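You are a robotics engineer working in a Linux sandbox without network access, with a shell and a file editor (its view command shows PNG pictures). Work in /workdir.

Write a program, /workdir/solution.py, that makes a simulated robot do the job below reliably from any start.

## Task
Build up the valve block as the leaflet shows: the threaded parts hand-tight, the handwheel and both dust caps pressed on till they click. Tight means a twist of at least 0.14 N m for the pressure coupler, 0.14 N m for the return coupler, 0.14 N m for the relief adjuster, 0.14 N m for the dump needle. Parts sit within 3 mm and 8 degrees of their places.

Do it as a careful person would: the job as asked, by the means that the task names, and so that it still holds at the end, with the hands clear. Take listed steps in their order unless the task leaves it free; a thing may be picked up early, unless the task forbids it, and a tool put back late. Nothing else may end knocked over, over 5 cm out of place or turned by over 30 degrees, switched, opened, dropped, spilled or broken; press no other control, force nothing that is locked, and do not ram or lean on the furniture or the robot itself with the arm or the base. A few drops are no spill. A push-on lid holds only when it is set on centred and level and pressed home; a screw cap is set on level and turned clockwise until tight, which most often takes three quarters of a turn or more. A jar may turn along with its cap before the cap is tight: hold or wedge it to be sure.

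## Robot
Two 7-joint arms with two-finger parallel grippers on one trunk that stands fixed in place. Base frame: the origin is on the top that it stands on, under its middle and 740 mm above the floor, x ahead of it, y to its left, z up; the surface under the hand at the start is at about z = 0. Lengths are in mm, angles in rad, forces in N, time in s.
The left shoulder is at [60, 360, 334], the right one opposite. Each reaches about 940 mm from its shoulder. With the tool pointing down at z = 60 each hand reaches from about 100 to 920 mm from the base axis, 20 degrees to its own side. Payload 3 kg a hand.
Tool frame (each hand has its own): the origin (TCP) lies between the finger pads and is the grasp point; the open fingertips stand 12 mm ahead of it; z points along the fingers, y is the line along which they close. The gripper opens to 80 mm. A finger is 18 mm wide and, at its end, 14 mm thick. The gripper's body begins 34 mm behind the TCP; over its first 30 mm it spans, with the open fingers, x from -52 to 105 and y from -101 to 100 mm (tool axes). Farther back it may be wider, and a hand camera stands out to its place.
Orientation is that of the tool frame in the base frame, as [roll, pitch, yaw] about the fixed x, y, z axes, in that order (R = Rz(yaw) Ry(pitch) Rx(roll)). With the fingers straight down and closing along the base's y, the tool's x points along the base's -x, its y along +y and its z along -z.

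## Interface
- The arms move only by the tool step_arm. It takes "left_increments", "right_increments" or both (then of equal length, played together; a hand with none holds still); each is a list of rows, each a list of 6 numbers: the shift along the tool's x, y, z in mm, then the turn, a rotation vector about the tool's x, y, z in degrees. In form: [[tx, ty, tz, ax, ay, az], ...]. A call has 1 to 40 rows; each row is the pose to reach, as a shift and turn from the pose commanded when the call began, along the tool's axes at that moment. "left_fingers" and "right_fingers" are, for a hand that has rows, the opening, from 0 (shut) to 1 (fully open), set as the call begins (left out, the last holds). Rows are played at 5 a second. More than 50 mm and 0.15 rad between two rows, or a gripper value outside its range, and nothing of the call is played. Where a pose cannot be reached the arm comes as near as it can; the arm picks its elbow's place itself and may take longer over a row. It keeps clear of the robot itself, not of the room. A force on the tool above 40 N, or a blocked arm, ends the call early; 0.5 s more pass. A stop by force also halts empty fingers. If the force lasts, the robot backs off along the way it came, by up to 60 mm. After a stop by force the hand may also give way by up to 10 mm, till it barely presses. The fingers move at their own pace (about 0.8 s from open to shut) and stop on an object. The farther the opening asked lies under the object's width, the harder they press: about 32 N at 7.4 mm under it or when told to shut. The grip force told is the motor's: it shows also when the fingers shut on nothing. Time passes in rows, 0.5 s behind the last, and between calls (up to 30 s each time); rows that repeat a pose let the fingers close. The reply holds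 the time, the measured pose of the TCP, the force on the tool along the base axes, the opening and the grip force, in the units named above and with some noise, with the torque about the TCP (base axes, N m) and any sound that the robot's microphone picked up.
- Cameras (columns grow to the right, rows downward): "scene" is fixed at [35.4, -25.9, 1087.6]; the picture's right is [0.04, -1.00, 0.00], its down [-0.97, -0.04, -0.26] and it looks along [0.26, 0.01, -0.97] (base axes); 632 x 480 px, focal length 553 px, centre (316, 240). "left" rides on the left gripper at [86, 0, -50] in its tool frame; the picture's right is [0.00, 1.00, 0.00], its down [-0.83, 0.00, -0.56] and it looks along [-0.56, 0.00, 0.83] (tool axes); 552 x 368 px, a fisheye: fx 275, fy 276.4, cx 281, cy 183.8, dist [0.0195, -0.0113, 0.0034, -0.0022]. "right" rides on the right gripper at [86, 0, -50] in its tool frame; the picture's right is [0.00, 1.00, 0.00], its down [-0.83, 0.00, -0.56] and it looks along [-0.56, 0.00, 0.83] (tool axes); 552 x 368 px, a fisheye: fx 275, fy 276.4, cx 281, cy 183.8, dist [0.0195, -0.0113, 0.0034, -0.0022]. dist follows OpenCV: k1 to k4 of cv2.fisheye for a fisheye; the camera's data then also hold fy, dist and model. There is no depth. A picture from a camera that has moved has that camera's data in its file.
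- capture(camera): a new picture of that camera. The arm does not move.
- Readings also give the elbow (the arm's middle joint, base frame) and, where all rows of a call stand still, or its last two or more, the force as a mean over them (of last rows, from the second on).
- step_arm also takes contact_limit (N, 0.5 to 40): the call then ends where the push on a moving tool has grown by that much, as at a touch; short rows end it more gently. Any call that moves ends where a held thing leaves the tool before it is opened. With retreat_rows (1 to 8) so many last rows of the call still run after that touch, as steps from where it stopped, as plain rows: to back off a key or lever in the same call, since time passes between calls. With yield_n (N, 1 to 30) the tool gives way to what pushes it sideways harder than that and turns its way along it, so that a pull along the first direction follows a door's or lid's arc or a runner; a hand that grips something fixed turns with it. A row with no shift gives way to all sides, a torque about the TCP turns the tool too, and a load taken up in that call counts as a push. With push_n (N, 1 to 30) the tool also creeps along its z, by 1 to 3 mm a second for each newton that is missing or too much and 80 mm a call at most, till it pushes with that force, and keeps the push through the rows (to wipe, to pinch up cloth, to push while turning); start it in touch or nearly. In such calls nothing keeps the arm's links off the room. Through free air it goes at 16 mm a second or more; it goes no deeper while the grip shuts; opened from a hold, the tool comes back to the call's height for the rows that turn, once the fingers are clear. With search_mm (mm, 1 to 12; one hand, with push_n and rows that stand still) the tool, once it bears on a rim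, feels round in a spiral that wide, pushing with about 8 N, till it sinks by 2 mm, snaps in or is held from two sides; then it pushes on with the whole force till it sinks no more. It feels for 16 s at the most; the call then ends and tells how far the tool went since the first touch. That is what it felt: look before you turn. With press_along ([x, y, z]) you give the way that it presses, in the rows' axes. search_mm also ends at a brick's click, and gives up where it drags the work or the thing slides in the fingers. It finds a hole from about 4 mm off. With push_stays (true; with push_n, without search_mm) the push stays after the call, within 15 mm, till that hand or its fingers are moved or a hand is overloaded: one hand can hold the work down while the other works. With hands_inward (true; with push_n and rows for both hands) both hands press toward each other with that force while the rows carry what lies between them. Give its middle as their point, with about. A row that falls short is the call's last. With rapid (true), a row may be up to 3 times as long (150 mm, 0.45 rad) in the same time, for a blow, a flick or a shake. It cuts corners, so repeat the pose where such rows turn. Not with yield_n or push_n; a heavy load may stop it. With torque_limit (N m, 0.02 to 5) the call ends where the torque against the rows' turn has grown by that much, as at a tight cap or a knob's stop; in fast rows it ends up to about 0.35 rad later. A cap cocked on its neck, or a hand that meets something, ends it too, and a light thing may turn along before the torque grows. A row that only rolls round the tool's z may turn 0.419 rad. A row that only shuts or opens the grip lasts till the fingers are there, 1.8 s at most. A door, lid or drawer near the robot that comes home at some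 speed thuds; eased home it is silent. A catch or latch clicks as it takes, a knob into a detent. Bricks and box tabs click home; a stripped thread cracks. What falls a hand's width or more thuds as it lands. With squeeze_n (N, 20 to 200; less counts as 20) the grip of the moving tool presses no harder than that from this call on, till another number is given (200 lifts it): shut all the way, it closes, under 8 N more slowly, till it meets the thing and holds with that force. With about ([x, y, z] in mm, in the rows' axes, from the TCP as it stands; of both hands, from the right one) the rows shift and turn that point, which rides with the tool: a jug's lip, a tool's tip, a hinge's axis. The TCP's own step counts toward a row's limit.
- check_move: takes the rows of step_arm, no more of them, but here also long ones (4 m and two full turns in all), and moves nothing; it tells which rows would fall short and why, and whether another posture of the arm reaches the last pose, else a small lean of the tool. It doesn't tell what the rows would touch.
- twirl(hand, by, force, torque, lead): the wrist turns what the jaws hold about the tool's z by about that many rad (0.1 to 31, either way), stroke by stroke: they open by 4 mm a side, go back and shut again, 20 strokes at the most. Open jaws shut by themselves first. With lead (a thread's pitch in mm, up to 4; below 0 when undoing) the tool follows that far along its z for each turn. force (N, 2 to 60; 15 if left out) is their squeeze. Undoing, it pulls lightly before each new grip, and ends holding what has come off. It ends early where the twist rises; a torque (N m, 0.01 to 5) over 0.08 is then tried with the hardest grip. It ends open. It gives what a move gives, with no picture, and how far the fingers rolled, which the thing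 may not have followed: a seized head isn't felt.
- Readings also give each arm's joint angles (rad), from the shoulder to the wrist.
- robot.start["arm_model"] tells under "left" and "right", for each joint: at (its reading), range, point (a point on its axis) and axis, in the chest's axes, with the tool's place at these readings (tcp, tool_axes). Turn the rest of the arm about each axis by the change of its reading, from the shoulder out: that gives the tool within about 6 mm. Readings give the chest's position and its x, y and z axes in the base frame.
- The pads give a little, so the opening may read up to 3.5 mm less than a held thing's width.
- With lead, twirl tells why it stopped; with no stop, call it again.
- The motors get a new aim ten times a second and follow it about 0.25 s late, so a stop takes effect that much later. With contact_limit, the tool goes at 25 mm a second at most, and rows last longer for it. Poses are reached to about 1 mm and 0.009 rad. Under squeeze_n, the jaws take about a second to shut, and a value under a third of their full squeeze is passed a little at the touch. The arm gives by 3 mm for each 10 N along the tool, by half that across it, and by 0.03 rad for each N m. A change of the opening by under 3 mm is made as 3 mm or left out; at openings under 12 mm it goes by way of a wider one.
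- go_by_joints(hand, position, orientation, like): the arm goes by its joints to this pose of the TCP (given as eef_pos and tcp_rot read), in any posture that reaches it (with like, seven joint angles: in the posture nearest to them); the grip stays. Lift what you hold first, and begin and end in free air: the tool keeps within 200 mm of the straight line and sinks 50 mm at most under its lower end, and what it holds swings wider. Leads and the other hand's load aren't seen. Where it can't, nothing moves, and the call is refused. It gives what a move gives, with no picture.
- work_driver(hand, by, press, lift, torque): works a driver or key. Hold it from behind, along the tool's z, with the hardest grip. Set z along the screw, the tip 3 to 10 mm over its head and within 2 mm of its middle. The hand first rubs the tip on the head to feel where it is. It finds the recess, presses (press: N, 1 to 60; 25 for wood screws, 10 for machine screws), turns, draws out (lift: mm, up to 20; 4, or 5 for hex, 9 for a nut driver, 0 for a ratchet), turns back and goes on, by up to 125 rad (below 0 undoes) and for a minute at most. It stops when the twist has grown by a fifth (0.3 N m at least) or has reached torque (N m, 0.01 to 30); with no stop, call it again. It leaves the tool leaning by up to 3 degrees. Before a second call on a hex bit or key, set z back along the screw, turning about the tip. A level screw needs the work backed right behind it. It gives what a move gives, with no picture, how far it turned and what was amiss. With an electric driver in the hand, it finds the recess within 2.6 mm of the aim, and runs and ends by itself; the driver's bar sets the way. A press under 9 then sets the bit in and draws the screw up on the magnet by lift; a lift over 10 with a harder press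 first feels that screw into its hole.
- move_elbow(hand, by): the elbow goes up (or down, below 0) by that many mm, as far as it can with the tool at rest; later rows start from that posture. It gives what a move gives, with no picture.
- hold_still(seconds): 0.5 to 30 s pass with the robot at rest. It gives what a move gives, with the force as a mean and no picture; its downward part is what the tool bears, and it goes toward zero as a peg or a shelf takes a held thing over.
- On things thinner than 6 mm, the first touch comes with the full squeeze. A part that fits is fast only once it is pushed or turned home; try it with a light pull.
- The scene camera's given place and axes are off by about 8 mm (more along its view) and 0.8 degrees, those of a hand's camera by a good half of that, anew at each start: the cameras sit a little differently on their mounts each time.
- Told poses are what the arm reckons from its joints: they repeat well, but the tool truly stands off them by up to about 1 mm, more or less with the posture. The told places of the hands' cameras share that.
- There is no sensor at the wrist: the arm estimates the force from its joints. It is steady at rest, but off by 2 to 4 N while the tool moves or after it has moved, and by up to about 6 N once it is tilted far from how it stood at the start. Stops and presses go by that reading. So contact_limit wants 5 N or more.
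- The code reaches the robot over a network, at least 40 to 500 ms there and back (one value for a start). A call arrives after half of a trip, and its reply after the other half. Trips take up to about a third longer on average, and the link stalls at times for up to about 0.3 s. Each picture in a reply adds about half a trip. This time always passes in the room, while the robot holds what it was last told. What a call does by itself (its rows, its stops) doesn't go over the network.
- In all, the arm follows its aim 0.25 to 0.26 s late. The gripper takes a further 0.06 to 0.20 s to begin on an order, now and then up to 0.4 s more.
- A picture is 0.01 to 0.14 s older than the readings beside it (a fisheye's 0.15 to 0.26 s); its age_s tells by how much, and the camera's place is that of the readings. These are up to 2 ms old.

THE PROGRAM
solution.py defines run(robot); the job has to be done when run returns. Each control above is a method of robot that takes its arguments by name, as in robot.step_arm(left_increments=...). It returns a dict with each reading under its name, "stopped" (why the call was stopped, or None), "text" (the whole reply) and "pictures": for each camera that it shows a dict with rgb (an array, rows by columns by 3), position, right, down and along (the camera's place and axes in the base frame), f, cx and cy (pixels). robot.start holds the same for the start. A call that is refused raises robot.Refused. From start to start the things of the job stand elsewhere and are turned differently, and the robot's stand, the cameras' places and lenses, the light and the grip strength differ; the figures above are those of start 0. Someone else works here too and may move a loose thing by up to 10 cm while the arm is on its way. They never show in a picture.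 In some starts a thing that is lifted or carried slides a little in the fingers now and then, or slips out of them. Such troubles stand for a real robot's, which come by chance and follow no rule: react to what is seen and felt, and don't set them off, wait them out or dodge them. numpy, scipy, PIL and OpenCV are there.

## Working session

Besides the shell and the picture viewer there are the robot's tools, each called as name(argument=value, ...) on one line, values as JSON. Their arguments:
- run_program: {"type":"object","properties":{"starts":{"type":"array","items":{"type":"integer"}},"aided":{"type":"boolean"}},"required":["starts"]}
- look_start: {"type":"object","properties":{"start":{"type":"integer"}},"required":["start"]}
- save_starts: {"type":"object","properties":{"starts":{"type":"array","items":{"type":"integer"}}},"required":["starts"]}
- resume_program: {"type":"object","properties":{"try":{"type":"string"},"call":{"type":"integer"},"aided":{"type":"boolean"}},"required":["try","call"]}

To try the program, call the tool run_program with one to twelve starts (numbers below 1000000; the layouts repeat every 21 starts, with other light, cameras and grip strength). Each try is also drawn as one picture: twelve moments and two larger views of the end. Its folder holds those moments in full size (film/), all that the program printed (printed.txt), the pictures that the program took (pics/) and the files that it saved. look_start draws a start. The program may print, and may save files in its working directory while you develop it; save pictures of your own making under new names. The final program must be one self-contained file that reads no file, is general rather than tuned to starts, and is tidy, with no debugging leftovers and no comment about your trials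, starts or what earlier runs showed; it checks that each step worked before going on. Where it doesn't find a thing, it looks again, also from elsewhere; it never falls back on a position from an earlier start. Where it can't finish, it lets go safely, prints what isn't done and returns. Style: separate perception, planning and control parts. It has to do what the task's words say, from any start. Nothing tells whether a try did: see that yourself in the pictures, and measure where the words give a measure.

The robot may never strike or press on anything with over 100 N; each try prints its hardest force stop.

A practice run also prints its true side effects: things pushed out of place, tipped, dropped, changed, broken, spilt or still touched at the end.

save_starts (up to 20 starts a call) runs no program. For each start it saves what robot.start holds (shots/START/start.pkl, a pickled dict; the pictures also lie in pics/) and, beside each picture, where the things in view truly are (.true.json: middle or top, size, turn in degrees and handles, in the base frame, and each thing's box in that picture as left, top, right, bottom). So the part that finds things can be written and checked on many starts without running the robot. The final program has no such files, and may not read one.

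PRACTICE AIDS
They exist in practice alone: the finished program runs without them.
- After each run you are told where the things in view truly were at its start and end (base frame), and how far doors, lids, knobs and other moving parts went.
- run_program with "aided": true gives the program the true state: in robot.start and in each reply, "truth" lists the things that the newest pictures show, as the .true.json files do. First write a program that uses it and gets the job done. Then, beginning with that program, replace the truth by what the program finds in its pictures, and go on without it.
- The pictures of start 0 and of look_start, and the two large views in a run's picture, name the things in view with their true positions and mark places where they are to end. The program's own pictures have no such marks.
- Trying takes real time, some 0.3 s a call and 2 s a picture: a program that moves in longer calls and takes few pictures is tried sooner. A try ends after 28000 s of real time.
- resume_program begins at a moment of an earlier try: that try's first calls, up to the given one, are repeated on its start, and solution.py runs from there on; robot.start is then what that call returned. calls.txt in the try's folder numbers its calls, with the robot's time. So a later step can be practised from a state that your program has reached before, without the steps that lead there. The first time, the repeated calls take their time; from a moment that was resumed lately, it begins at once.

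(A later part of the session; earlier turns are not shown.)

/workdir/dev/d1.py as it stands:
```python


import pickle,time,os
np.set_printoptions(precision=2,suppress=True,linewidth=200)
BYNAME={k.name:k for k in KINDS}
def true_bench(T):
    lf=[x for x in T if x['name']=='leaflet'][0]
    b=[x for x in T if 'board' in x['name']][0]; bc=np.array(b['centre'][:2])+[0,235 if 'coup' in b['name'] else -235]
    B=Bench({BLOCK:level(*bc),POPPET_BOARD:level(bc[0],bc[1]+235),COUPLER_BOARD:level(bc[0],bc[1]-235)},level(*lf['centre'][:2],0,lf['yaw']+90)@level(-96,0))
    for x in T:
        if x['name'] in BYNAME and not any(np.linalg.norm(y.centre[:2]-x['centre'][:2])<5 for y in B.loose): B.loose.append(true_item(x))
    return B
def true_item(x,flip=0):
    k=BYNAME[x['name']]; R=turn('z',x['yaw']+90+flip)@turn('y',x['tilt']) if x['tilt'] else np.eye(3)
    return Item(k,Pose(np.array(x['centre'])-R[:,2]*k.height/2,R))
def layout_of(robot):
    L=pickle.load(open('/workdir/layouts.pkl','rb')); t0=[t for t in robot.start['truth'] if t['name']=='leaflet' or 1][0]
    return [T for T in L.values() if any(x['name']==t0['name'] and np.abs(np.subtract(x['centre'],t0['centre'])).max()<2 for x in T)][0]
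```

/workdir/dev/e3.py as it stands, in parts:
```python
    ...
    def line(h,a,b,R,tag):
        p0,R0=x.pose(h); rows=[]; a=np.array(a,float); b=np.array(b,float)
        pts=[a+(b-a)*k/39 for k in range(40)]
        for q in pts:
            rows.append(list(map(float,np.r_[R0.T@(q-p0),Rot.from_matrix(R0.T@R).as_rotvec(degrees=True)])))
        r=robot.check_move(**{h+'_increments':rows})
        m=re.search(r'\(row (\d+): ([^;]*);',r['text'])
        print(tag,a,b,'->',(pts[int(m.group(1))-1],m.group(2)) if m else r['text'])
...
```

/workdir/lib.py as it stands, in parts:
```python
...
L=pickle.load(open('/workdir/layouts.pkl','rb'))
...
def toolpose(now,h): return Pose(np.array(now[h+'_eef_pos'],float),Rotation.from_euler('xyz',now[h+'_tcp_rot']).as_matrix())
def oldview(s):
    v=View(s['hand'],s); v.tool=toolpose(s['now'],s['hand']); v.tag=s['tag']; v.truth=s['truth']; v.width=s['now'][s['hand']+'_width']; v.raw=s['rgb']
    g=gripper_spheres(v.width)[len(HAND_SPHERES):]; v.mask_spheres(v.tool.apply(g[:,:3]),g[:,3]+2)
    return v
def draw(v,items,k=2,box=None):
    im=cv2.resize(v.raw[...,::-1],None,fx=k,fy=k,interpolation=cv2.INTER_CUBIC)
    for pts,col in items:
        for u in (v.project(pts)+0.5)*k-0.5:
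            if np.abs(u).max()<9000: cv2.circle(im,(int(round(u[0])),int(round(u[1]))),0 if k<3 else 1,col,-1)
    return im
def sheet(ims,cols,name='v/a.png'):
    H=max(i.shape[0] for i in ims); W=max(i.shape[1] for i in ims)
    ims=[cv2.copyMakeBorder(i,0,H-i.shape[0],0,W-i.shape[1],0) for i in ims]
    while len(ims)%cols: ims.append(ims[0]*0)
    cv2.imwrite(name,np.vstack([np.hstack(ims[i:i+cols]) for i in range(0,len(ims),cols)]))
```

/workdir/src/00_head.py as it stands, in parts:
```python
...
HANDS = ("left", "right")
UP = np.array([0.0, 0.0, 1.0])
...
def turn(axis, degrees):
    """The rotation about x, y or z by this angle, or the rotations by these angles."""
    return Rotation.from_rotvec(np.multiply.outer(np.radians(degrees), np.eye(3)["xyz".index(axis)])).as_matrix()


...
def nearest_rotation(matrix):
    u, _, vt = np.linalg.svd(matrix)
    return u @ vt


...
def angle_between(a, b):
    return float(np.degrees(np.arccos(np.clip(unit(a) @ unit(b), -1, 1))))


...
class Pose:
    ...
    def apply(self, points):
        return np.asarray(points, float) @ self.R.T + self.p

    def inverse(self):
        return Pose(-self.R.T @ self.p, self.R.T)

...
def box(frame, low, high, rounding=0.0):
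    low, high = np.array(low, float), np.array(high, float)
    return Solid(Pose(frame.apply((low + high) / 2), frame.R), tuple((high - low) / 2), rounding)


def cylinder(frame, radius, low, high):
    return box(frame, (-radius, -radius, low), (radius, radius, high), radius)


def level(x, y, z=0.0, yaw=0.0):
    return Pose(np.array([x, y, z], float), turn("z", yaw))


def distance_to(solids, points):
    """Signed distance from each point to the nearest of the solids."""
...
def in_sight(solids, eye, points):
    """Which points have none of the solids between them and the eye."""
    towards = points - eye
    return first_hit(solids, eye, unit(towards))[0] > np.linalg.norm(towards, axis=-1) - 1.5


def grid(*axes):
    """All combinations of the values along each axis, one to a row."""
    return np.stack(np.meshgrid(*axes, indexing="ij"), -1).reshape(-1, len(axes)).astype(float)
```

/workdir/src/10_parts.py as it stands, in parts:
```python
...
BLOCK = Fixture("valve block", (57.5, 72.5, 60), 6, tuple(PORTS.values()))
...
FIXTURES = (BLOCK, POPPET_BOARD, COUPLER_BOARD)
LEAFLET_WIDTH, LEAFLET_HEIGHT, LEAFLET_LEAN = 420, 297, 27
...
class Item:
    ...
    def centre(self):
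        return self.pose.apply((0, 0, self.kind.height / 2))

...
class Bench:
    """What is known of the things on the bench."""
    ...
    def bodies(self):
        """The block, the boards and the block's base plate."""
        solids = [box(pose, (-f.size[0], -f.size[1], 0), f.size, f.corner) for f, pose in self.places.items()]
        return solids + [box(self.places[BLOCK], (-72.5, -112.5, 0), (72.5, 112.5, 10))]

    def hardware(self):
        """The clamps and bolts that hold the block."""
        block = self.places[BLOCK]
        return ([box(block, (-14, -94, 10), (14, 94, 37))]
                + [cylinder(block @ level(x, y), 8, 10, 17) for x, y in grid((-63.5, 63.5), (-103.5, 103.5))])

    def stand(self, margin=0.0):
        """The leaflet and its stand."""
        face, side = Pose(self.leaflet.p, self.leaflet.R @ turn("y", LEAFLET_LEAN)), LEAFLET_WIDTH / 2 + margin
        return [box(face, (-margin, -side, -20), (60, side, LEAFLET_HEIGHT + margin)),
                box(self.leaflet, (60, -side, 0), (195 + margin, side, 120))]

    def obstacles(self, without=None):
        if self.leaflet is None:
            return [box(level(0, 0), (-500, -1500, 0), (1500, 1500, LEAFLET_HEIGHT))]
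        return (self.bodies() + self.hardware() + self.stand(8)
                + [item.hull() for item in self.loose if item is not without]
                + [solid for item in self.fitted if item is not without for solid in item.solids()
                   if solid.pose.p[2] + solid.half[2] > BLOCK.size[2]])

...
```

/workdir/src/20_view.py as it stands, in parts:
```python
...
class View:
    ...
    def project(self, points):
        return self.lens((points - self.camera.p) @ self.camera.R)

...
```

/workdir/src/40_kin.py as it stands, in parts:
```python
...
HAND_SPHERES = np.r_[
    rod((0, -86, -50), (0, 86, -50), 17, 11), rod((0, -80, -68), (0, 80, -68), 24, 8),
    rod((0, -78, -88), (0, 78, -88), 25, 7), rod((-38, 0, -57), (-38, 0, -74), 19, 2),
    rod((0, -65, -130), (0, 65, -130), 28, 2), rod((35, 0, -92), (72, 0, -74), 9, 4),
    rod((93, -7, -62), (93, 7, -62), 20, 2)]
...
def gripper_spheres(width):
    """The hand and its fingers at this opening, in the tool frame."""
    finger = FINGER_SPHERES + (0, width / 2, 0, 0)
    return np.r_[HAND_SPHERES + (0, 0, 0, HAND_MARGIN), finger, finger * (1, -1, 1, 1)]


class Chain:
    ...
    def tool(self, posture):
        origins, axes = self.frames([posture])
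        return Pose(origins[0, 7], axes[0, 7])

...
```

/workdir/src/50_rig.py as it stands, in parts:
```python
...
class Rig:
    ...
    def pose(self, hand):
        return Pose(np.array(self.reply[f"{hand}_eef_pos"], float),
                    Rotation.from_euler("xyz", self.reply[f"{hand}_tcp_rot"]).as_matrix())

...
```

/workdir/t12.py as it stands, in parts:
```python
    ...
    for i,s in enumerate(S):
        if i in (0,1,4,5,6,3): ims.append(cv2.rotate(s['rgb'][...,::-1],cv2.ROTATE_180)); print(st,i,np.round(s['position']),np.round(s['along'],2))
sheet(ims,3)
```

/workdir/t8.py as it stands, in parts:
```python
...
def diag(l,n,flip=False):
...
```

```bash
cd /workdir && python - <<'E'
import re
s=open('src/10_parts.py').read()
s=s.replace('''        return ([box(block, (-14, -94, 10), (14, 94, 37))]
''','''        return ([box(block, (-14, -94, 10), (14, 94, 31))]
                + [cylinder(block @ level(0, y), 8, 10, 37) for y in (-84, 84)]
''')
s=s.replace('''    def obstacles(self, without=None):
        if self.leaflet is None:
            return [box(level(0, 0), (-500, -1500, 0), (1500, 1500, LEAFLET_HEIGHT))]
        return (self.bodies() + self.hardware() + self.stand(8)
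''','''    def furniture(self):
        """The sign on its post at the bench's far corner, and the things on the next bench."""
        block = self.places[BLOCK]
        return [box(block, (410, -900, 0), (900, -190, 720)), box(block, (-400, -2000, 0), (500, -950, 320))]

    def obstacles(self, without=None):
        if self.leaflet is None:
            return [box(level(0, 0), (-500, -1500, 0), (1500, 1500, LEAFLET_HEIGHT)),
                    box(level(0, 0), (650, -1500, 0), (1500, 100, 720))]
        return (self.bodies() + self.hardware() + self.stand(6) + self.furniture()
''')
open('src/10_parts.py','w').write(s)
E
cat >> t8.py <<'E'
E
cat > t16.py <<'E'
from t8 import *
diag(1,3); diag(1,4); diag(8,7,True); diag(8,7); diag(10,2); diag(10,2,True); diag(13,12); diag(17,10); diag(17,12); diag(20,12); diag(19,11)
E
OMP_NUM_THREADS=1 python t16.py | cut -c1-240
```

```text
== 1 check spring at P [264.  50.  26.] block [290. -30.   0.] leaflet [484.53 -75.97   0.  ] [('relief spring', array([-69.,  38., -18.])), ('pressure coupler', array([-106.,  -26.,    7.]))]
   -1.5 sphere [-5. 20.  8.  4.] solid [290.  54.  24.] [ 8.  8. 14.] z [-0.    0.26 -0.97] x [-0.   1.   0.3] [None, None]
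   -1.5 sphere [  5. -20.   8.   4.] solid [290.  54.  24.] [ 8.  8. 14.] z [ 0.    0.26 -0.97] x [-0.  -1.  -0.3] [None, None]
   -2.0 sphere [ -5. -20.   8.   4.] solid [290.  54.  24.] [ 8.  8. 14.] z [ 0.  0. -1.] x [-0. -1.  0.] [None, None]
   -2.0 sphere [-5. 26.  8.  4.] solid [290.  54.  24.] [ 8.  8. 14.] z [ 0.  0. -1.] x [-0.  1.  0.] [None, None]
== 1 check spring at T [423.  80.  16.] block [290. -30.   0.] leaflet [484.53 -75.97   0.  ] [('return coupler', array([ -23., -104.,   12.]))]
   25.5 sphere [-5. 20.  8.  4.] solid [572. -85. 114.] [ 33. 216. 162.] z [ 0.18  0.18 -0.97] x [0.7 0.7 0.3] [0.8, 1.1]
   25.5 sphere [-5. 20.  8.  4.] solid [290. -30.   5.] [ 72. 112.   5.] z [-0.25 -0.07 -0.97] x [-0.9 -0.2  0.3] [0.7, 0.9]
   25.5 sphere [-5. 20.  8.  4.] solid [290. -30.   5.] [ 72. 112.   5.] z [-0.22 -0.13 -0.97] x [-0.8 -0.5  0.3] [0.7, 0.9]
   25.2 sphere [-38.   0. -57.  22.] solid [290. -30.  30.] [58. 72. 30.] z [ 0.22  0.13 -0.97] x [0.8 0.5 0.3] [0.8, 1.1]
== 8 return coupler at T [ 423. -101.   13.] block [290.  20.   0.] leaflet [456.01  38.68   0.  ] [('return dust cap', array([-40., -40.,  -1.]))]
   -1.8 sphere [-38.   0. -74.  22.] solid [290.  20.  30.] [58. 72. 30.] z [ 0.42 -0.27 -0.87] x [ 0.7 -0.5  0.5] [None, None]
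   -2.3 sphere [ 93.  -7. -62.  23.] solid [544.  37. 114.] [ 33. 216. 162.] z [ 0.22 -0.14 -0.97] x [ 0.8 -0.5  0.3] [None, None]
   -3.6 sphere [  0.  86. -50.  20.] solid [544.  37. 114.] [ 33. 216. 162.] z [-0.22  0.14 -0.97] x [-0.8  0.5  0.3] [None, None]
   -4.3 sphere [  5. -27.   8.   4.] solid [544.  37. 114.] [ 33. 216. 162.] z [ 0.59 -0.39 -0.71] x [ 0.6 -0.4  0.7] [None, None]
== 8 return coupler at T [ 423. -101.   13.] block [290.  20.   0.] leaflet [456.01  38.68   0.  ] [('return dust cap', array([-40., -40.,  -1.]))]
   1.8 sphere [-5. 22.  8.  4.] solid [544.  37. 114.] [ 33. 216. 162.] z [-0.22  0.14 -0.97] x [-0.8  0.5  0.3] [1.9, 1.8]
   0.6 sphere [  5. -29.   8.   4.] solid [544.  37. 114.] [ 33. 216. 162.] z [ 0.42 -0.27 -0.87] x [ 0.7 -0.5  0.5] [3.4, 2.3]
   -3.2 sphere [-38.   0. -74.  22.] solid [290.  20.  30.] [58. 72. 30.] z [ 0.59 -0.39 -0.71] x [ 0.6 -0.4  0.7] [None, None]
   -3.2 sphere [-38.   0. -57.  22.] solid [290.  20.  30.] [58. 72. 30.] z [ 0.22 -0.14 -0.97] x [ 0.8 -0.5  0.3] [None, None]
== 10 relief poppet at RELIEF [ 459. -130.    7.] block [ 290. -180.    0.] leaflet [480.23 -81.7    0.  ] [('return coupler', array([-40., -56.,   6.]))]
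   -1.4 sphere [  0. -86. -50.  20.] solid [568. -76. 114.] [ 33. 216. 162.] z [ 0.  0. -1.] x [-0.8 -0.6  0. ] [None, None]
   -4.2 sphere [ 93.   7. -62.  23.] solid [ 290. -180.   30.] [58. 72. 30.] z [ 0.21  0.16 -0.97] x [-0.8 -0.6 -0.3] [None, None]
   -6.9 sphere [ 93.  -7. -62.  23.] solid [ 419. -186.   13.] [16. 16. 28.] z [ 0.34  0.25 -0.91] x [-0.7 -0.5 -0.4] [None, None]
   -8.9 sphere [ 5. 23.  8.  4.] solid [568. -76. 114.] [ 33. 216. 162.] z [ 0.4   0.3  -0.87] x [0.7 0.5 0.5] [None, None]
== 10 relief poppet at RELIEF [ 459. -130.    7.] block [ 290. -180.    0.] leaflet [480.23 -81.7    0.  ] [('return coupler', array([-40., -56.,   6.]))]
   -5.8 sphere [  0. -86. -50.  20.] solid [568. -76. 114.] [ 33. 216. 162.] z [ 0.  0. -1.] x [-0.8 -0.6  0. ] [None, None]
   -5.8 sphere [ 93.   7. -62.  23.] solid [ 290. -180.   30.] [58. 72. 30.] z [ 0.21  0.16 -0.97] x [-0.8 -0.6 -0.3] [None, None]
   -8.4 sphere [  0. -78. -88.  28.] solid [357. -95.  43.] [16. 16. 33.] z [ 0.4   0.3  -0.87] x [0.7 0.5 0.5] [None, None]
   -8.5 sphere [ 93.  -7. -62.  23.] solid [ 419. -186.   13.] [16. 16. 28.] z [ 0.34  0.25 -0.91] x [-0.7 -0.5 -0.4] [None, None]
== 13 return dust cap at T [ 126. -464.   12.] block [ 240. -230.    0.] leaflet [ 432.01 -149.32    0.  ] []
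   5.1 sphere [ 93.  -7. -62.  23.] solid [ 240. -465.   12.] [62. 75. 12.] z [-0.21  0.37 -0.91] x [ 0.5 -0.8 -0.4] [None, None]
   1.5 sphere [-5. 29.  8.  4.] solid [  -5. -360.    8.] [112. 119.  30.] z [-0.11  0.41 -0.91] x [ 0.2 -0.9 -0.4] [None, None]
   -0.1 sphere [ 93.  -7. -62.  23.] solid [ 240. -465.   12.] [62. 75. 12.] z [-0.37  0.21 -0.91] x [ 0.8 -0.5 -0.4] [None, None]
   -0.2 sphere [-38.   0. -57.  22.] solid [  60. -360.   45.] [88. 88. 67.] z [-0.3   0.3  -0.91] x [ 0.6 -0.6 -0.4] [None, None]
== 17 dump handwheel at DUMP [ 95. -26.   9.] block [290. -80.   0.] leaflet [ 479.53 -131.03    0.  ] []
   0.4 sphere [ 93.   7. -62.  23.] solid [ -8.   0. 106.] [88. 28. 10.] z [-0.82  0.   -0.57] x [-0.6  0.   0.8] [None, None]
   -0.2 sphere [ 93.  -7. -62.  23.] solid [ -8.   0. 106.] [88. 28. 10.] z [-0.79  0.21 -0.57] x [-0.6  0.1  0.8] [None, None]
   -0.7 sphere [ 93.   7. -62.  23.] solid [ -8.   0. 106.] [88. 28. 10.] z [-0.79 -0.21 -0.57] x [-0.6 -0.1  0.8] [None, None]
   -1.2 sphere [ 93.  -7. -62.  23.] solid [ -8.   0. 106.] [88. 28. 10.] z [-0.71  0.41 -0.57] x [-0.5  0.3  0.8] [None, None]
== 17 return dust cap at T [  94. -476.   12.] block [290. -80.   0.] leaflet [ 479.53 -131.03    0.  ] []
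   5.3 sphere [ -5. -27.   8.   4.] solid [  -5. -360.    8.] [112. 119.  30.] z [-0.3   0.3  -0.91] x [ 0.6 -0.6 -0.4] [None, None]
   5.0 sphere [-5. 27.  8.  4.] solid [  -5. -360.    8.] [112. 119.  30.] z [-0.21  0.37 -0.91] x [ 0.5 -0.8 -0.4] [None, None]
   2.0 sphere [ 5. 27.  8.  4.] solid [  -5. -360.    8.] [112. 119.  30.] z [-0.58  0.58 -0.57] x [-0.4  0.4  0.8] [None, 1.5]
   1.8 sphere [  5. -27.   8.   4.] solid [  -5. -360.    8.] [112. 119.  30.] z [-0.41  0.71 -0.57] x [-0.3  0.5  0.8] [None, 1.4]
== 20 return dust cap at T [88.  3. 12.] block [290. 120.   0.] leaflet [469.53  11.03   0.  ] []
   0.9 sphere [ 93.  -7. -62.  23.] solid [ -8.   0. 106.] [88. 28. 10.] z [-0.82  0.   -0.57] x [-0.6  0.   0.8] [None, None]
   0.5 sphere [ 93.  -7. -62.  23.] solid [ -8.   0. 106.] [88. 28. 10.] z [-0.79  0.21 -0.57] x [-0.6  0.1  0.8] [1.1, 1.2]
   0.5 sphere [ 93.   7. -62.  23.] solid [ -8.   0. 106.] [88. 28. 10.] z [-0.79 -0.21 -0.57] x [-0.6 -0.1  0.8] [None, None]
   0.4 sphere [ 93.  -7. -62.  23.] solid [ -8.   0. 106.] [88. 28. 10.] z [-0.71  0.41 -0.57] x [-0.5  0.3  0.8] [1.2, 1.5]
== 19 pressure dust cap at P [ 181. -247.    9.] block [ 290. -180.    0.] leaflet [ 511.18 -177.02    0.  ] []
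   4.8 sphere [ 5. 31.  8.  4.] solid [ 290. -180.    5.] [ 72. 112.   5.] z [ 0.13  0.22 -0.97] x [0.5 0.8 0.3] [None, None]
   2.1 sphere [ 93.   7. -62.  23.] solid [ 290. -180.   30.] [58. 72. 30.] z [ 0.  0. -1.] x [0.5 0.9 0. ] [None, None]
   1.2 sphere [  0.  52. -50.  20.] solid [ 290. -180.   30.] [58. 72. 30.] z [ 0.07  0.25 -0.97] x [0.2 0.9 0.3] [None, None]
   0.4 sphere [  0.  52. -50.  20.] solid [ 290. -180.   30.] [58. 72. 30.] z [ 0.  0. -1.] x [0.3 1.  0. ] [None, None]
```

```bash
cd /workdir && cat > t17.py <<'E'
from t7 import *
S=pickle.load(open('runs/014_start1/shots.pkl','rb')); B=true_bench(L[1]); P=np.array([280,52,25.])
sc=[np.linalg.norm(P-s['position'])+ (500 if angle_between(P-s['position'],s['along'])>35 or not in_sight(B.bodies(),np.array(s['position']),P[None]+[0,5,10])[0] else 0) for s in S]
ims=[]
def edges(s):
    pts=[]
    if s.rounding==s.half[0]:
        a=np.radians(np.arange(0,360,12))
        for z in (-1,1): pts.append(s.pose.apply(np.c_[np.cos(a)*s.half[0],np.sin(a)*s.half[0],0*a+z*s.half[2]]))
    else:
        for ax in range(3):
            for u,v in grid((-1,1),(-1,1)):
                q=np.zeros((int(s.half[ax])+2,3)); q[:,ax]=np.linspace(-1,1,len(q)); q[:,(ax+1)%3]=u; q[:,(ax+2)%3]=v; pts.append(s.pose.apply(q*s.half))
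    return np.vstack(pts)
for i in np.argsort(sc)[:6]:
    v=oldview(S[i]); print(i,S[i]['tag'],np.round(S[i]['position']))
    im=draw(v,[(edges(s),(255,0,255)) for s in B.hardware()[:3]],4); u=(v.project(P[None])[0]*4).astype(int)
    im=cv2.copyMakeBorder(im,300,300,300,300,0); ims.append(im[u[1]+60:u[1]+540,u[0]+40:u[0]+560])
sheet(ims,3)
E
OMP_NUM_THREADS=1 python t17.py
```

```text
15 calib [342.  52. 150.]
10 calib [363.  70. 150.]
49 close 4 check spring [345.  43. 164.]
43 close 2 relief spring [246. 157. 155.]
50 close 4 check spring [225.  56. 186.]
6 calib [188.  10. 185.]
```

View /workdir/v/a.png

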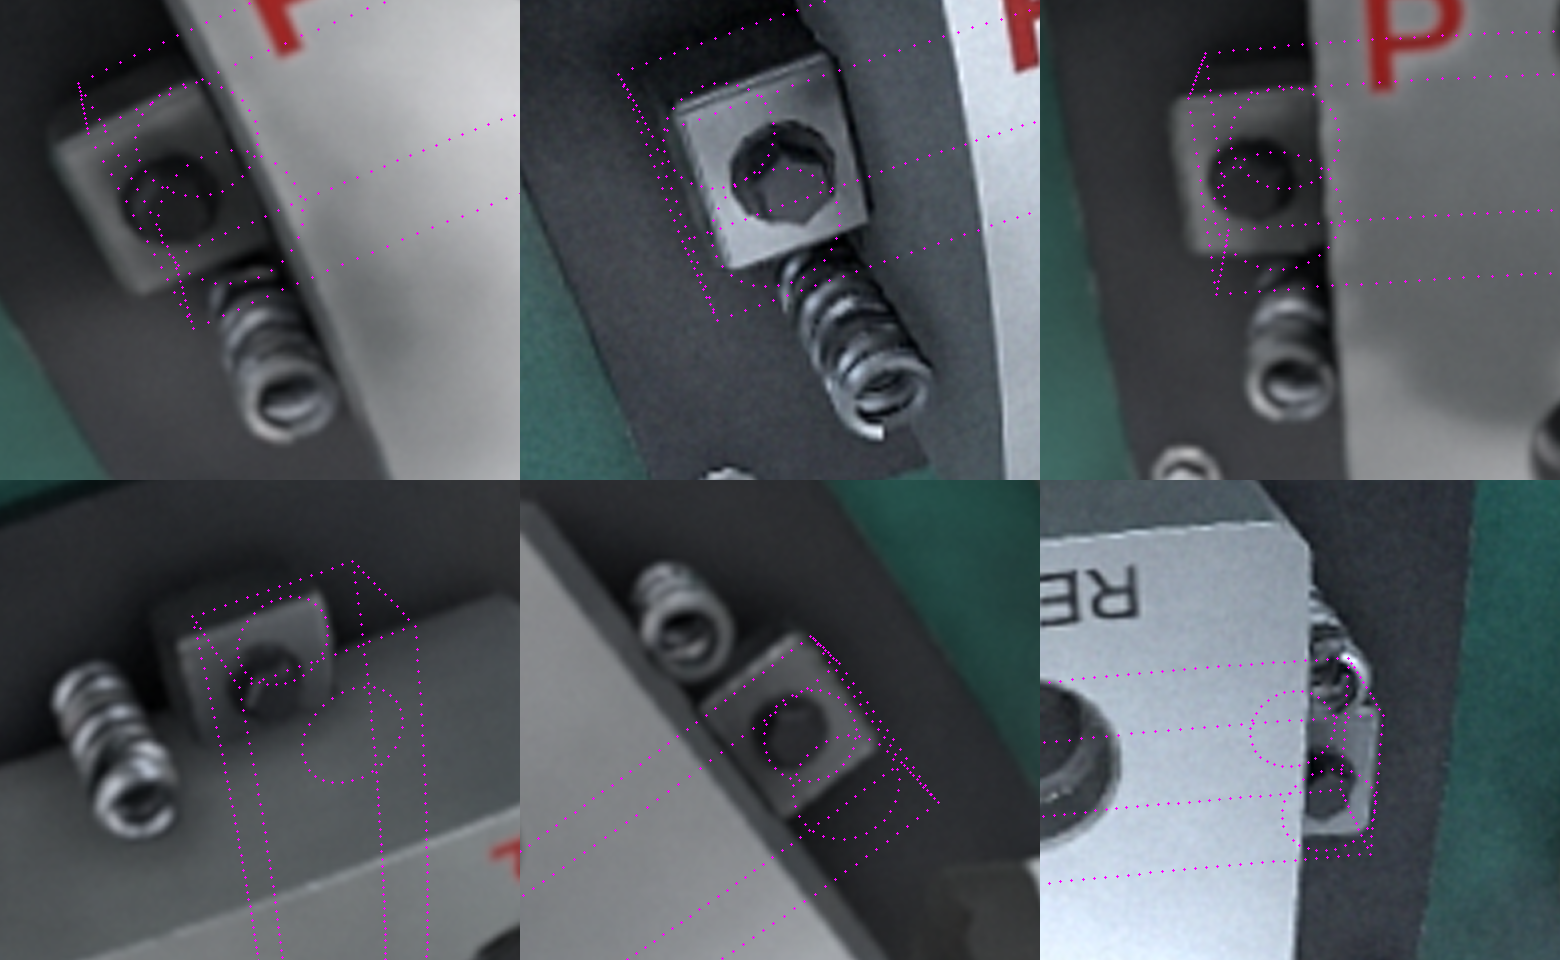

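```bash
cd /workdir && sed -n 69,140p src/20_view.py; cat g2.py; cat g1.py | head -60
```

```text
    def edges_near(self, pixels, normals, reach):
        """For each pixel the offset along its normal to the best edge, and a weight for it."""
        offsets = np.arange(-reach - 1, reach + 1.01, 0.5)
        strength = self.edge_across(pixels[:, None] + offsets[:, None] * normals[:, None], normals[:, None])
        before, here, after = strength[:, :-2], strength[:, 1:-1], strength[:, 2:]
        merit = np.sqrt(here) * ((here >= before) & (here > after)) * np.exp(-0.5 * (offsets[1:-1] / reach) ** 2)
        best = (np.arange(len(pixels)), merit.argmax(1))
        shift = 0.25 * (after - before)[best] / np.maximum((2 * here - before - after)[best], 1e-6)
        return offsets[1:-1][best[1]] + np.clip(shift, -0.25, 0.25), np.clip((merit[best] ** 2 - 1.5) / 5, 0, 1)


def ring(radius, z, x=0.0, y=0.0, step=2.5):
    """An outline is an array of points, each with its tangent. This one is a level circle."""
    angles = np.linspace(0, 2 * np.pi, max(8, int(2 * np.pi * radius / step)), endpoint=False)
    c, s, zero = np.cos(angles), np.sin(angles), np.zeros_like(angles)
    return np.c_[x + radius * c, y + radius * s, zero + z, -s, c, zero]


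def line(start, end, step=5.0):
    way = np.subtract(end, start)
    count = max(1, round(np.linalg.norm(way) / step))
    return np.c_[start + way * (np.arange(count)[:, None] + 0.5) / count, np.tile(unit(way), (count, 1))]


def rectangle(half_x, half_y, z, corner):
    """The straight sides of a level rectangle whose corners are cut."""
    return np.vstack([line((s * half_x, corner - half_y, z), (s * half_x, half_y - corner, z)) for s in (1, -1)]
                     + [line((corner - half_x, s * half_y, z), (half_x - corner, s * half_y, z)) for s in (1, -1)])


def trace(view, pose, outline):
    """Pixels and normals of an outline that stands at this pose in the camera's frame."""
    pixels = view.lens(pose.apply(outline[:, :3]))
    along = unit(view.lens(pose.apply(outline[:, :3] + 0.2 * outline[:, 3:])) - pixels)
    return pixels, along[:, ::-1] * (1, -1)


def align(views, outlines, place, guess, leeway, reaches):
    """Fit figures so that outlines fall on the edges of their views, one outline for each view.

    place(figures) gives the outlines' poses in their cameras' frames, outlines(poses) what can be seen
    of them there. Returns the figures, and for each view the share of its outline that found an edge.
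    """
    figures, leeway = np.array(guess, float), np.asarray(leeway, float)
    for reach in reaches:
        poses, pulls = place(figures), []
        for view, pose, outline in zip(views, poses, outlines(poses)):
            pixels, normals = trace(view, pose, outline)
            offsets, weights = view.edges_near(pixels, normals, reach)
            pulls.append((outline[:, :3], normals, pixels + normals * offsets[:, None], weights))

        def misses(trial):
            return np.concatenate([((view.lens(pose.apply(points)) - targets) * normals).sum(1)
                                   for view, pose, (points, normals, targets, _) in zip(views, place(trial), pulls)])

        miss, weights = misses(figures), np.concatenate([pull[3] for pull in pulls])
        slope = np.array([(misses(figures + 0.05 * step) - miss) / 0.05 for step in np.eye(len(figures))]).T
        change = np.zeros(len(figures))
        for _ in range(4):
            trust = weights / (1 + ((miss + slope @ change) / (0.35 * reach)) ** 2)
            change = -np.linalg.solve(slope.T * trust @ slope + np.diag(leeway ** -2.0),
                                      slope.T * trust @ miss + (figures - guess) * leeway ** -2.0)
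        figures = figures + change
    found = np.split(weights * (np.abs(miss + slope @ change) < 1), np.cumsum([len(pull[3]) for pull in pulls])[:-1])
    return figures, np.array([share.mean() if len(share) else 0.0 for share in found])


def nudged(figures):
    """A small motion, from three shifts and a rotation vector in degrees."""
    return Pose(np.array(figures[:3], float), cv2.Rodrigues(np.radians(np.array(figures[3:6], float)))[0])
from lib import *
def shapes():
    blk=np.vstack([rectangle(57.5,72.5,60,6)]+[ring(r,60,x,y) for r,x,y in((10.4,28,36),(10.4,28,-36),(12,-28,36),(9.6,-28,-36))])
    pb=np.vstack([rectangle(55,85,20,10)]+[ring(r,20,x,y) for x in(28,-28) for r,y in((7.7,55),(7.7,0),(9.2,-55))])
    cb=np.vstack([rectangle(62,75,24,10)]+[ring(r,24,x,y) for r,x,y in((10.7,32,38),(10.7,32,-38),(12.2,-32,38),(9.7,-32,-38))])
    if os.environ.get('HOLES'): blk=blk[len(rectangle(57.5,72.5,60,6)):]
    return blk,pb,cb
def calibrate(V,bc,shp):
    homes=[level(*bc),level(bc[0],bc[1]+235),level(bc[0],bc[1]-235)]
    sol=[box(homes[0],(-57,-72,0),(57,72,60))]
    pairs=[]
    for v in V:
        for k in range(3):
            o=shp[k][v.sees(homes[k].apply(shp[k][:,:3]),sol)]
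            if len(o)>20: pairs.append((v,k,o))
    def place(f):
        m={h:nudged(f[6*i:6*i+6]).inverse() for i,h in enumerate(HANDS)}
        T=[homes[k]@level(f[12+3*k],f[13+3*k],0,f[14+3*k]) for k in range(3)]
        return [m[v.name]@v.told.inverse()@T[k] for v,k,o in pairs]
    f,sh=align([p[0] for p in pairs],lambda p:[p[2] for p in pairs],place,np.zeros(21),[5,5,5,.6,.6,.6]*2+[5,5,2]*3,(14,10,7,5,3,2,1.5,1.5))
    for v in V: i=HANDS.index(v.name); v.camera=v.told@nudged(f[6*i:6*i+6])
    return f,sh,[homes[k]@level(f[12+3*k],f[13+3*k],0,f[14+3*k]) for k in range(3)]
if __name__=='__main__':
  for st in (0,3,4,7,8,10):
    S=pickle.load(open(f'runs/013_start{st}/shots.pkl','rb')); V=[oldview(s) for s in S if s['tag'] in('block','board')]
    t=time.time(); f,sh,T=calibrate(V,block_of(st),shapes()); print(st,f,np.median(sh).round(2),round(time.time()-t,1))
    if st==0: sheet([draw(v,[(T[k].apply(shapes()[k][:,:3]),(0,0,255)) for k in range(3)]) [::-1,::-1] for v in (V[9],V[11],V[16],V[17])],2)
import pickle,sys,cv2,numpy as np
sys.path.insert(0,'dev'); from cam import *
np.set_printoptions(precision=2,suppress=True,linewidth=200)
S=pickle.load(open('runs/013_start0/shots.pkl','rb'))
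print([(i,s['hand'][0],s['tag']) for i,s in enumerate(S) if s['tag'] in('block','board','clamp','leaflet','mast','foot')])
def grid(v,c,z,hx,hy,k):
    im=v.warp([c[0]+hx,c[1]+hy,z],[0,-1/k,0],[-1/k,0,0],2*hy*k,2*hx*k)[...,::-1].copy()
    for y in range(-hy//20*20,hy,20): cv2.line(im,((hy-y)*k,0),((hy-y)*k,8),(0,255,255)); cv2.putText(im,str(y),((hy-y)*k-8,20),0,0.35,(0,255,255))
    for x in range(-hx//20*20,hx,20): cv2.line(im,(0,(hx-x)*k),(8,(hx-x)*k),(0,255,255)); cv2.putText(im,str(x),(10,(hx-x)*k+4),0,0.35,(0,255,255))
    return im
R=[s for s in S if s['hand']=='right']
B=[s for s in R if s['tag']=='block']; D=[s for s in R if s['tag']=='board']; K=[s for s in R if s['tag']=='clamp']
a=[grid(View(B[0]),(290,-80),60,75,100,4),grid(View(K[-1]),(290,-140),10,75,100,4),grid(View(D[0]),(290,155),20,75,100,4),grid(View(D[-1]),(290,-315),24,75,100,4)]
cv2.imwrite('v/a.png',np.vstack([np.hstack(a[:2]),np.hstack(a[2:])]))
```

```bash
cd /workdir && cp -r src src_old && cat > src/20_view.py <<'E'


# ======================================================================================
# Perception: pictures, and fitting outlines to their edges
# ======================================================================================

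def sample(image, pixels):
    """The image's values at these places, which may lie between pixels; zero outside."""
    flat = np.ascontiguousarray(pixels, np.float32).reshape(1, -1, 2)
    pieces = [cv2.remap(image, flat[:, i:i + 30000], None, cv2.INTER_LINEAR)[0] for i in range(0, flat.shape[1], 30000)]
    return np.concatenate(pieces or [image[0, :0]]).reshape(pixels.shape[:-1] + image.shape[2:]).astype(np.float32)


class View:
    """A picture of a hand's fisheye camera, with the pose of that camera."""

    def __init__(self, hand, picture, tool, opening):
        self.hand, self.tool = hand, tool
        axes = np.array([picture["right"], picture["down"], picture["along"]], float).T
        self.told = self.camera = Pose(np.array(picture["position"], float), nearest_rotation(axes))
        self.focal, self.centre = np.array([picture["f"], picture["fy"]]), np.array([picture["cx"], picture["cy"]])
        self.fisheye = list(picture["dist"])[::-1] + [1]
        self.fine = cv2.GaussianBlur(np.asarray(picture["rgb"], np.uint16) * 256, (0, 0), 0.7)
        self.grain = max(float(np.median(np.linalg.norm(np.diff(self.rgb[::4], axis=1), axis=-1))), 0.8)
        self.open = self._open_part(opening)

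    @property
    def rgb(self):
        return self.fine.astype(np.float32) / 256

    def colours(self, pixels):
        return sample(self.fine, pixels) / 256

    def lens(self, points):
        """Pixels of points that are given in the camera's own frame."""
        aside = np.maximum(np.hypot(points[..., 0], points[..., 1]), 1e-9)
        angle = np.arctan2(aside, points[..., 2])
        bent = angle * np.polyval(self.fisheye, np.minimum(angle, 1.3) ** 2)
        return points[..., :2] * (bent / aside)[..., None] * self.focal + self.centre

    def project(self, points):
        return self.lens((points - self.camera.p) @ self.camera.R)

    def rays(self, pixels):
        flat = (pixels - self.centre) / self.focal
        angle = bent = np.maximum(np.linalg.norm(flat, axis=-1, keepdims=True), 1e-9)
        for _ in range(3):
            angle = bent / np.polyval(self.fisheye, np.minimum(angle, 1.3) ** 2)
        return np.concatenate([flat * np.sin(angle) / bent, np.cos(angle)], -1) @ self.camera.R.T

    def _open_part(self, opening):
        """Marks the pixels that lie within the lens's circle and show nothing of the hand."""
        rows, columns = np.indices(self.fine.shape[:2])
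        mask = (np.hypot(columns - self.centre[0], rows - self.centre[1]) < 1.02 * self.focal[0]).astype(np.uint8)
        mask[-28:] = 0
        spheres = gripper_spheres(opening)[len(HAND_SPHERES):]
        centres = self.tool.apply(spheres[:, :3])
        sizes = self.focal[0] * np.arcsin((spheres[:, 3] + 4) / np.linalg.norm(centres - self.camera.p, axis=1))
        for pixel, size in zip(self.project(centres), sizes):
            cv2.circle(mask, (int(pixel[0]), int(pixel[1])), int(size), 0, -1)
        return cv2.erode(mask, np.ones((5, 5)), borderValue=0)

    def sees(self, points, solids=()):
        """Which points lie in the open part of the picture with none of the solids before them."""
        return in_sight(solids, self.camera.p, points) & (sample(self.open, self.project(points)) > 0.5)

    def edges_near(self, pixels, normals, reach):
        """For each pixel the offset along its normal to the best edge, and a weight for it."""
        offsets = np.arange(-reach - 2, reach + 2.01, 0.5)
        line_of = pixels[:, None] + offsets[:, None] * normals[:, None]
        before, after = (self.colours(line_of + side * normals[:, None, ::-1] * (1, -1)) for side in (-1, 1))
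        profile, offsets = before + after, offsets[2:-2]
        across, along = (profile[:, 2:] - profile[:, :-2]) / 2, (after - before)[:, 1:-1] / 2
        strength = np.maximum(np.linalg.norm(across, axis=-1) - np.linalg.norm(along, axis=-1), 0) / self.grain
        before, here, after = strength[:, :-2], strength[:, 1:-1], strength[:, 2:]
        merit = np.sqrt(here) * ((here >= before) & (here > after)) * np.exp(-0.5 * (offsets / reach) ** 2)
        best = (np.arange(len(pixels)), merit.argmax(1))
        shift = 0.25 * (after - before)[best] / np.maximum((2 * here - before - after)[best], 1e-6)
        return offsets[best[1]] + np.clip(shift, -0.25, 0.25), np.clip((merit[best] ** 2 - 1.2) / 4, 0, 1)


E
sed -n '/^def ring/,$p' src_old/20_view.py >> src/20_view.py
cat > src/25_scene.py <<'E'


# ======================================================================================
# Perception: the block, the boards, the leaflet and the cameras' own seats
# ======================================================================================

def fixture_outline(fixture):
    half_x, half_y, height = fixture.size
    return np.vstack([rectangle(half_x, half_y, height, fixture.corner)]
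                     + [ring(radius, height, x, y) for x, y, radius in fixture.holes])


def find_fixture(views, fixture, cell=3):
    """Where the fixture's bright top with its dark holes is seen, or None."""
    xs, ys = np.arange(0, 620, cell), np.arange(-740, 740, cell)
    plane = grid(xs, ys, fixture.size[2:]).reshape(len(xs), len(ys), 3)
    span = [np.arange(-(half + 12), half + 12.1, cell) for half in fixture.size[:2]]
    body = box(level(0, 0), -np.array(fixture.size), fixture.size, fixture.corner)
    holes = [cylinder(level(x, y), radius, -50, 50) for x, y, radius in fixture.holes]
    flat = [view.colours(view.project(plane))[..., 0] for view in views]
    seen = [view.sees(plane).astype(np.float32) for view in views]
    best, best_match = None, 0.6
    for yaw in (0, -6, 6, -12, 12):
        points = (grid(*span, (0,)) @ turn("z", yaw)).reshape(len(span[0]), len(span[1]), 3)
        pattern = np.clip(0.5 - np.maximum(distance_to([body], points), -distance_to(holes, points)) / 4, 0, 1)
        matches = []
        for picture, mask in zip(flat, seen):
            match = cv2.matchTemplate(picture, pattern.astype(np.float32), cv2.TM_CCOEFF_NORMED)
            shown = cv2.matchTemplate(mask, np.ones(pattern.shape, np.float32), cv2.TM_CCORR) / pattern.size
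            matches.append(ndimage.maximum_filter(np.where(shown > 0.8, match, 0), 3) + 0.05 * match)
        match = np.sort(matches, 0)[-2:].T @ (0.3, 0.7)
        if match.max() > best_match:
            column, row = np.unravel_index(match.argmax(), match.shape)
            best, best_match = level(xs[row] - span[0][0], ys[column] - span[1][0], 0, yaw), match.max()
    return best


def calibrate(views, bench):
    """Fit the fixtures' places and each camera's true seat on its hand to the fixtures' edges.

    Returns the cameras' corrections, and the typical share of the edges that were found.
    """
    pairs = []
    for view in views:
        for index, fixture in enumerate(FIXTURES):
            outline = fixture_outline(fixture)
            outline = outline[view.sees(bench.places[fixture].apply(outline[:, :3]) + UP, bench.bodies() + bench.stand())]
            if len(outline) > 20:
                pairs.append((view, index, outline))

    def unpack(figures):
        return ({hand: nudged(figures[6 * index:]) for index, hand in enumerate(HANDS)},
                [bench.places[fixture] @ level(x, y, 0, yaw)
                 for fixture, (x, y, yaw) in zip(FIXTURES, figures[12:].reshape(3, 3))])

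    def place(figures):
        seats, places = unpack(figures)
        return [(view.told @ seats[view.hand]).inverse() @ places[index] for view, index, _ in pairs]

    leeway = [5, 5, 5, 0.6, 0.6, 0.6] * 2 + [8, 8, 3] * 3
    figures, shares = align([pair[0] for pair in pairs], lambda poses: [pair[2] for pair in pairs], place,
                            np.zeros(21), leeway, (14, 10, 7, 5, 3, 2, 1.5, 1.5))
    seats, places = unpack(figures)
    bench.places = dict(zip(FIXTURES, places))
    return seats, float(np.median(shares))


def leaflet_outline(inset):
    """The edges of the leaflet's face, drawn in by so much."""
    side, top = LEAFLET_WIDTH / 2 - inset, LEAFLET_HEIGHT - inset
    corners = np.array([(0, -side, inset), (0, side, inset), (0, side, top), (0, -side, top)]) @ turn("y", LEAFLET_LEAN).T
    return np.vstack([line(a, b, 20) for a, b in zip(corners, np.roll(corners, -1, 0))])


def find_leaflet(views, block):
    """Where the leaflet's white face stands out from what lies round it, or None."""
    inner, outer = leaflet_outline(14)[:, :3], leaflet_outline(-16)[:, :3]
    outer[outer[:, 2] < 0] = outer[outer[:, 2] < 0] * (0, 1, 0) + (-18, 0, 0)
    places = grid(range(80, 330, 12), range(-330, 331, 15), (0,)) + block.p
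    best, best_contrast = None, 0.25
    for yaw in range(-35, 36, 5):
        means = []
        for points in (inner, outer):
            total, count = np.zeros(len(places)), np.full(len(places), 10.0)
            for view in views:
                pixels = view.project(places[:, None] + points @ turn("z", yaw).T)
                seen, rgb = sample(view.open, pixels), view.colours(pixels)
                white = np.clip(rgb[..., 0] / np.percentile(view.rgb[::4, ::4, 0], 95), 0, 1)
                total, count = total + (seen * white).sum(1), count + seen.sum(1)
            means.append((total + 5) / count)
        contrast = means[0] - means[1]
        if contrast.max() > best_contrast:
            best, best_contrast = level(*places[contrast.argmax()], yaw), contrast.max()
    return best and fit_leaflet(views, best, (9, 6, 4, 3))


def fit_leaflet(views, guess, reaches):
    outline = leaflet_outline(0)

    def place(figures):
        return [view.camera.inverse() @ guess @ level(*figures[:2], 0, figures[2]) for view in views]

    seen = [outline[view.sees(guess.apply(outline[:, :3]))] for view in views]
    views, seen = zip(*[(view, part) for view, part in zip(views, seen) if len(part)])
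    x, y, yaw = align(views, lambda poses: seen, place, np.zeros(3), (12, 12, 4), reaches)[0]
    return guess @ level(x, y, 0, yaw)
E
python - <<'E'
s=open('/workdir/lib.py').read()
a=s.index('def oldview'); b=s.index('def draw')
s=s[:a]+'''def oldview(s):
    v=View(s['hand'],s,toolpose(s['now'],s['hand']),s['now'][s['hand']+'_width']); v.tag=s['tag']; v.truth=s['truth']; v.width=s['now'][s['hand']+'_width']; v.raw=s['rgb']
    return v
'''+s[b:]
open('/workdir/lib.py','w').write(s)
E
cat > p1.py <<'E'
from t7 import *
RUNS=sorted(glob.glob('runs/014*')+glob.glob('runs/015*'))
if __name__=='__main__':
  CAL={}
  for d in RUNS:
    st=int(d.split('start')[1]); S=pickle.load(open(d+'/shots.pkl','rb')); true=true_bench(L[st%21]); t=time.time()
    V=[oldview(s) for s in S if s['tag']=='overview']; b=Bench()
    b.places={f:find_fixture(V,f) for f in FIXTURES}
    if None in b.places.values(): print(st,len(V),'missing',b.places); continue
    e0=[(b.places[f].p-true.places[f].p)[:2].round() for f in FIXTURES]; t1=time.time()-t
    b.leaflet=find_leaflet(V,b.places[BLOCK]); 
    err=lambda: np.r_[(true.leaflet.inverse()@b.leaflet).p[:2],np.degrees((true.leaflet.inverse()@b.leaflet).R[1,0])].round(1)
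    l0=err(); t2=time.time()-t
    V+=[oldview(s) for s in S if s['tag']=='calib']
    seats,share=calibrate(V,b)
    for v in V: v.camera=v.told@seats[v.hand]
    b.leaflet=fit_leaflet(V,b.leaflet,(6,4,2,2))
    print(st,len(V),np.ravel(e0),'leaf',l0,err(),'cal',np.ravel([np.r_[(b.places[f].p-true.places[f].p)[:2],np.degrees(b.places[f].R[1,0])] for f in FIXTURES]).round(1),round(share,2),'t %.1f %.1f %.1f'%(t1,t2,time.time()-t))
    CAL[d]=({h:(seats[h].p,seats[h].R) for h in HANDS},{f.name:(p.p,p.R) for f,p in b.places.items()},(b.leaflet.p,b.leaflet.R))
  pickle.dump(CAL,open('cal.pkl','wb'))
E
OMP_NUM_THREADS=1 python p1.py
```

```text
1 18 [-2. -4. -4. -2.  3. -4.] leaf [ 3.2 -5.4  0.2] [ 2.  -0.   0.3] cal [-0.5  0.3 -0.  -0.5  0.2 -0.  -0.3  0.3 -0. ] 0.96 t 0.6 1.4 2.0
10 17 [  10. -214.    5.    1.    6.    2.] leaf [4.1 1.  0.8] [1.3 0.9 0.6] cal [  13.5 -217.9    0.2   -1.1    0.4    0.1    4.3    0.1    0.1] 0.85 t 0.5 1.2 1.7
21 18 [   4. -222.   -1.    3.    0.   -2.] leaf [4.3 2.1 3. ] [ 1.9 -0.8  0.8] cal [  -0.5 -217.3   -0.1   -0.     0.4   -0.1   -0.7    0.2   -0.1] 0.92 t 0.4 1.0 1.5
25 18 [  -4. -228.    2.    3.    0.   -8.] leaf [ 3.2 -5.6  1.8] [ 1.  -1.4  0.4] cal [  -1.8 -229.4   -0.3    0.3   -0.4   -0.1   -0.3   -0.9    0.1] 0.88 t 0.4 1.2 1.8
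29 17 [-4. -4.  5. -1. -6. -6.] leaf [ 6.7 -3.   0.6] [ 1.6 -0.1  0. ] cal [ 0.5 -0.7  0.   0.4 -1.   0.   0.4 -0.6  0.1] 0.96 t 0.5 1.2 1.9
30 16 [  12. -212.    4.   -3.    5.    4.] leaf [5.  0.6 1.7] [ 1.5 -1.   0.6] cal [   3.4 -207.9   -0.1    0.     0.1   -0.    -0.4   -0.5   -0.1] 0.99 t 0.5 1.3 1.7
32 17 [-2.  2. -1. -1.  0.  0.] leaf [-2.5 -0.3  0.2] [ 2.7 -0.8  0.3] cal [-0.2 -0.1  0.  -0.3  0.1  0.   0.1 -0.2  0.1] 0.98 t 0.5 1.3 2.0
33 17 [  -8. -210.   -4.   -4.   -3.    0.] leaf [ 9.6 -3.2  3.4] [ 8.  -1.4  2.4] cal [  -2.4 -213.1    0.1   -0.6    0.4   -0.2   -0.7    0.9   -0.2] 0.88 t 0.5 1.3 1.8
34 16 [   4. -200.    4.    3.   -4.    4.] leaf [ 0.1  1.8 -1.3] [ 1.7 -0.6  0. ] cal [   3.1 -199.6   -0.6    0.2    0.6    0.    -0.1    0.5    0. ] 0.93 t 0.5 1.2 1.7
35 18 [ 8.  6. -4.  3.  0. -2.] leaf [ 0.1 -1.5  1. ] [2.2 0.9 0.3] cal [ 0.1  0.9  0.1 -0.2  0.9  0.1  0.5  0.3 -0. ] 0.83 t 0.5 1.2 1.9
36 17 [  -4. -218.   -1.   -5.    0.   -4.] leaf [ 3.4 -9.9  0.3] [ 1.7 -2.1  0.3] cal [  -1.  -216.9   -0.1    0.1   -0.4    0.    -0.    -0.9    0.1] 0.76 t 0.5 1.1 1.6
38 18 [   2. -212.    5.   -3.   -3.    1.] leaf [-2.6  8.  -1. ] [ 2.7 -0.1  0.3] cal [  -1.  -217.7   -0.2    0.5   -1.3   -0.1    0.5    1.3    0. ] 0.85 t 0.5 1.3 1.9
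40 17 [   8. -224.   -1.    4.    3.   -4.] leaf [-1.9 -1.6  0.9] [ 1.4  0.9 -0.4] cal [   5.2 -231.7    0.1    0.2    0.9   -0.1    0.2    0.9   -0.1] 0.97 t 0.6 1.3 1.9
41 18 [  8.   4.   2.   1. -15. 230.] leaf [ 3.1  4.6 -0.9] [ 1.5  1.5 -0.2] cal [  0.6   0.7  -0.1   0.3   0.8   0.1 -12.4 235.   -0. ] 0.76 t 0.6 1.4 2.2
```

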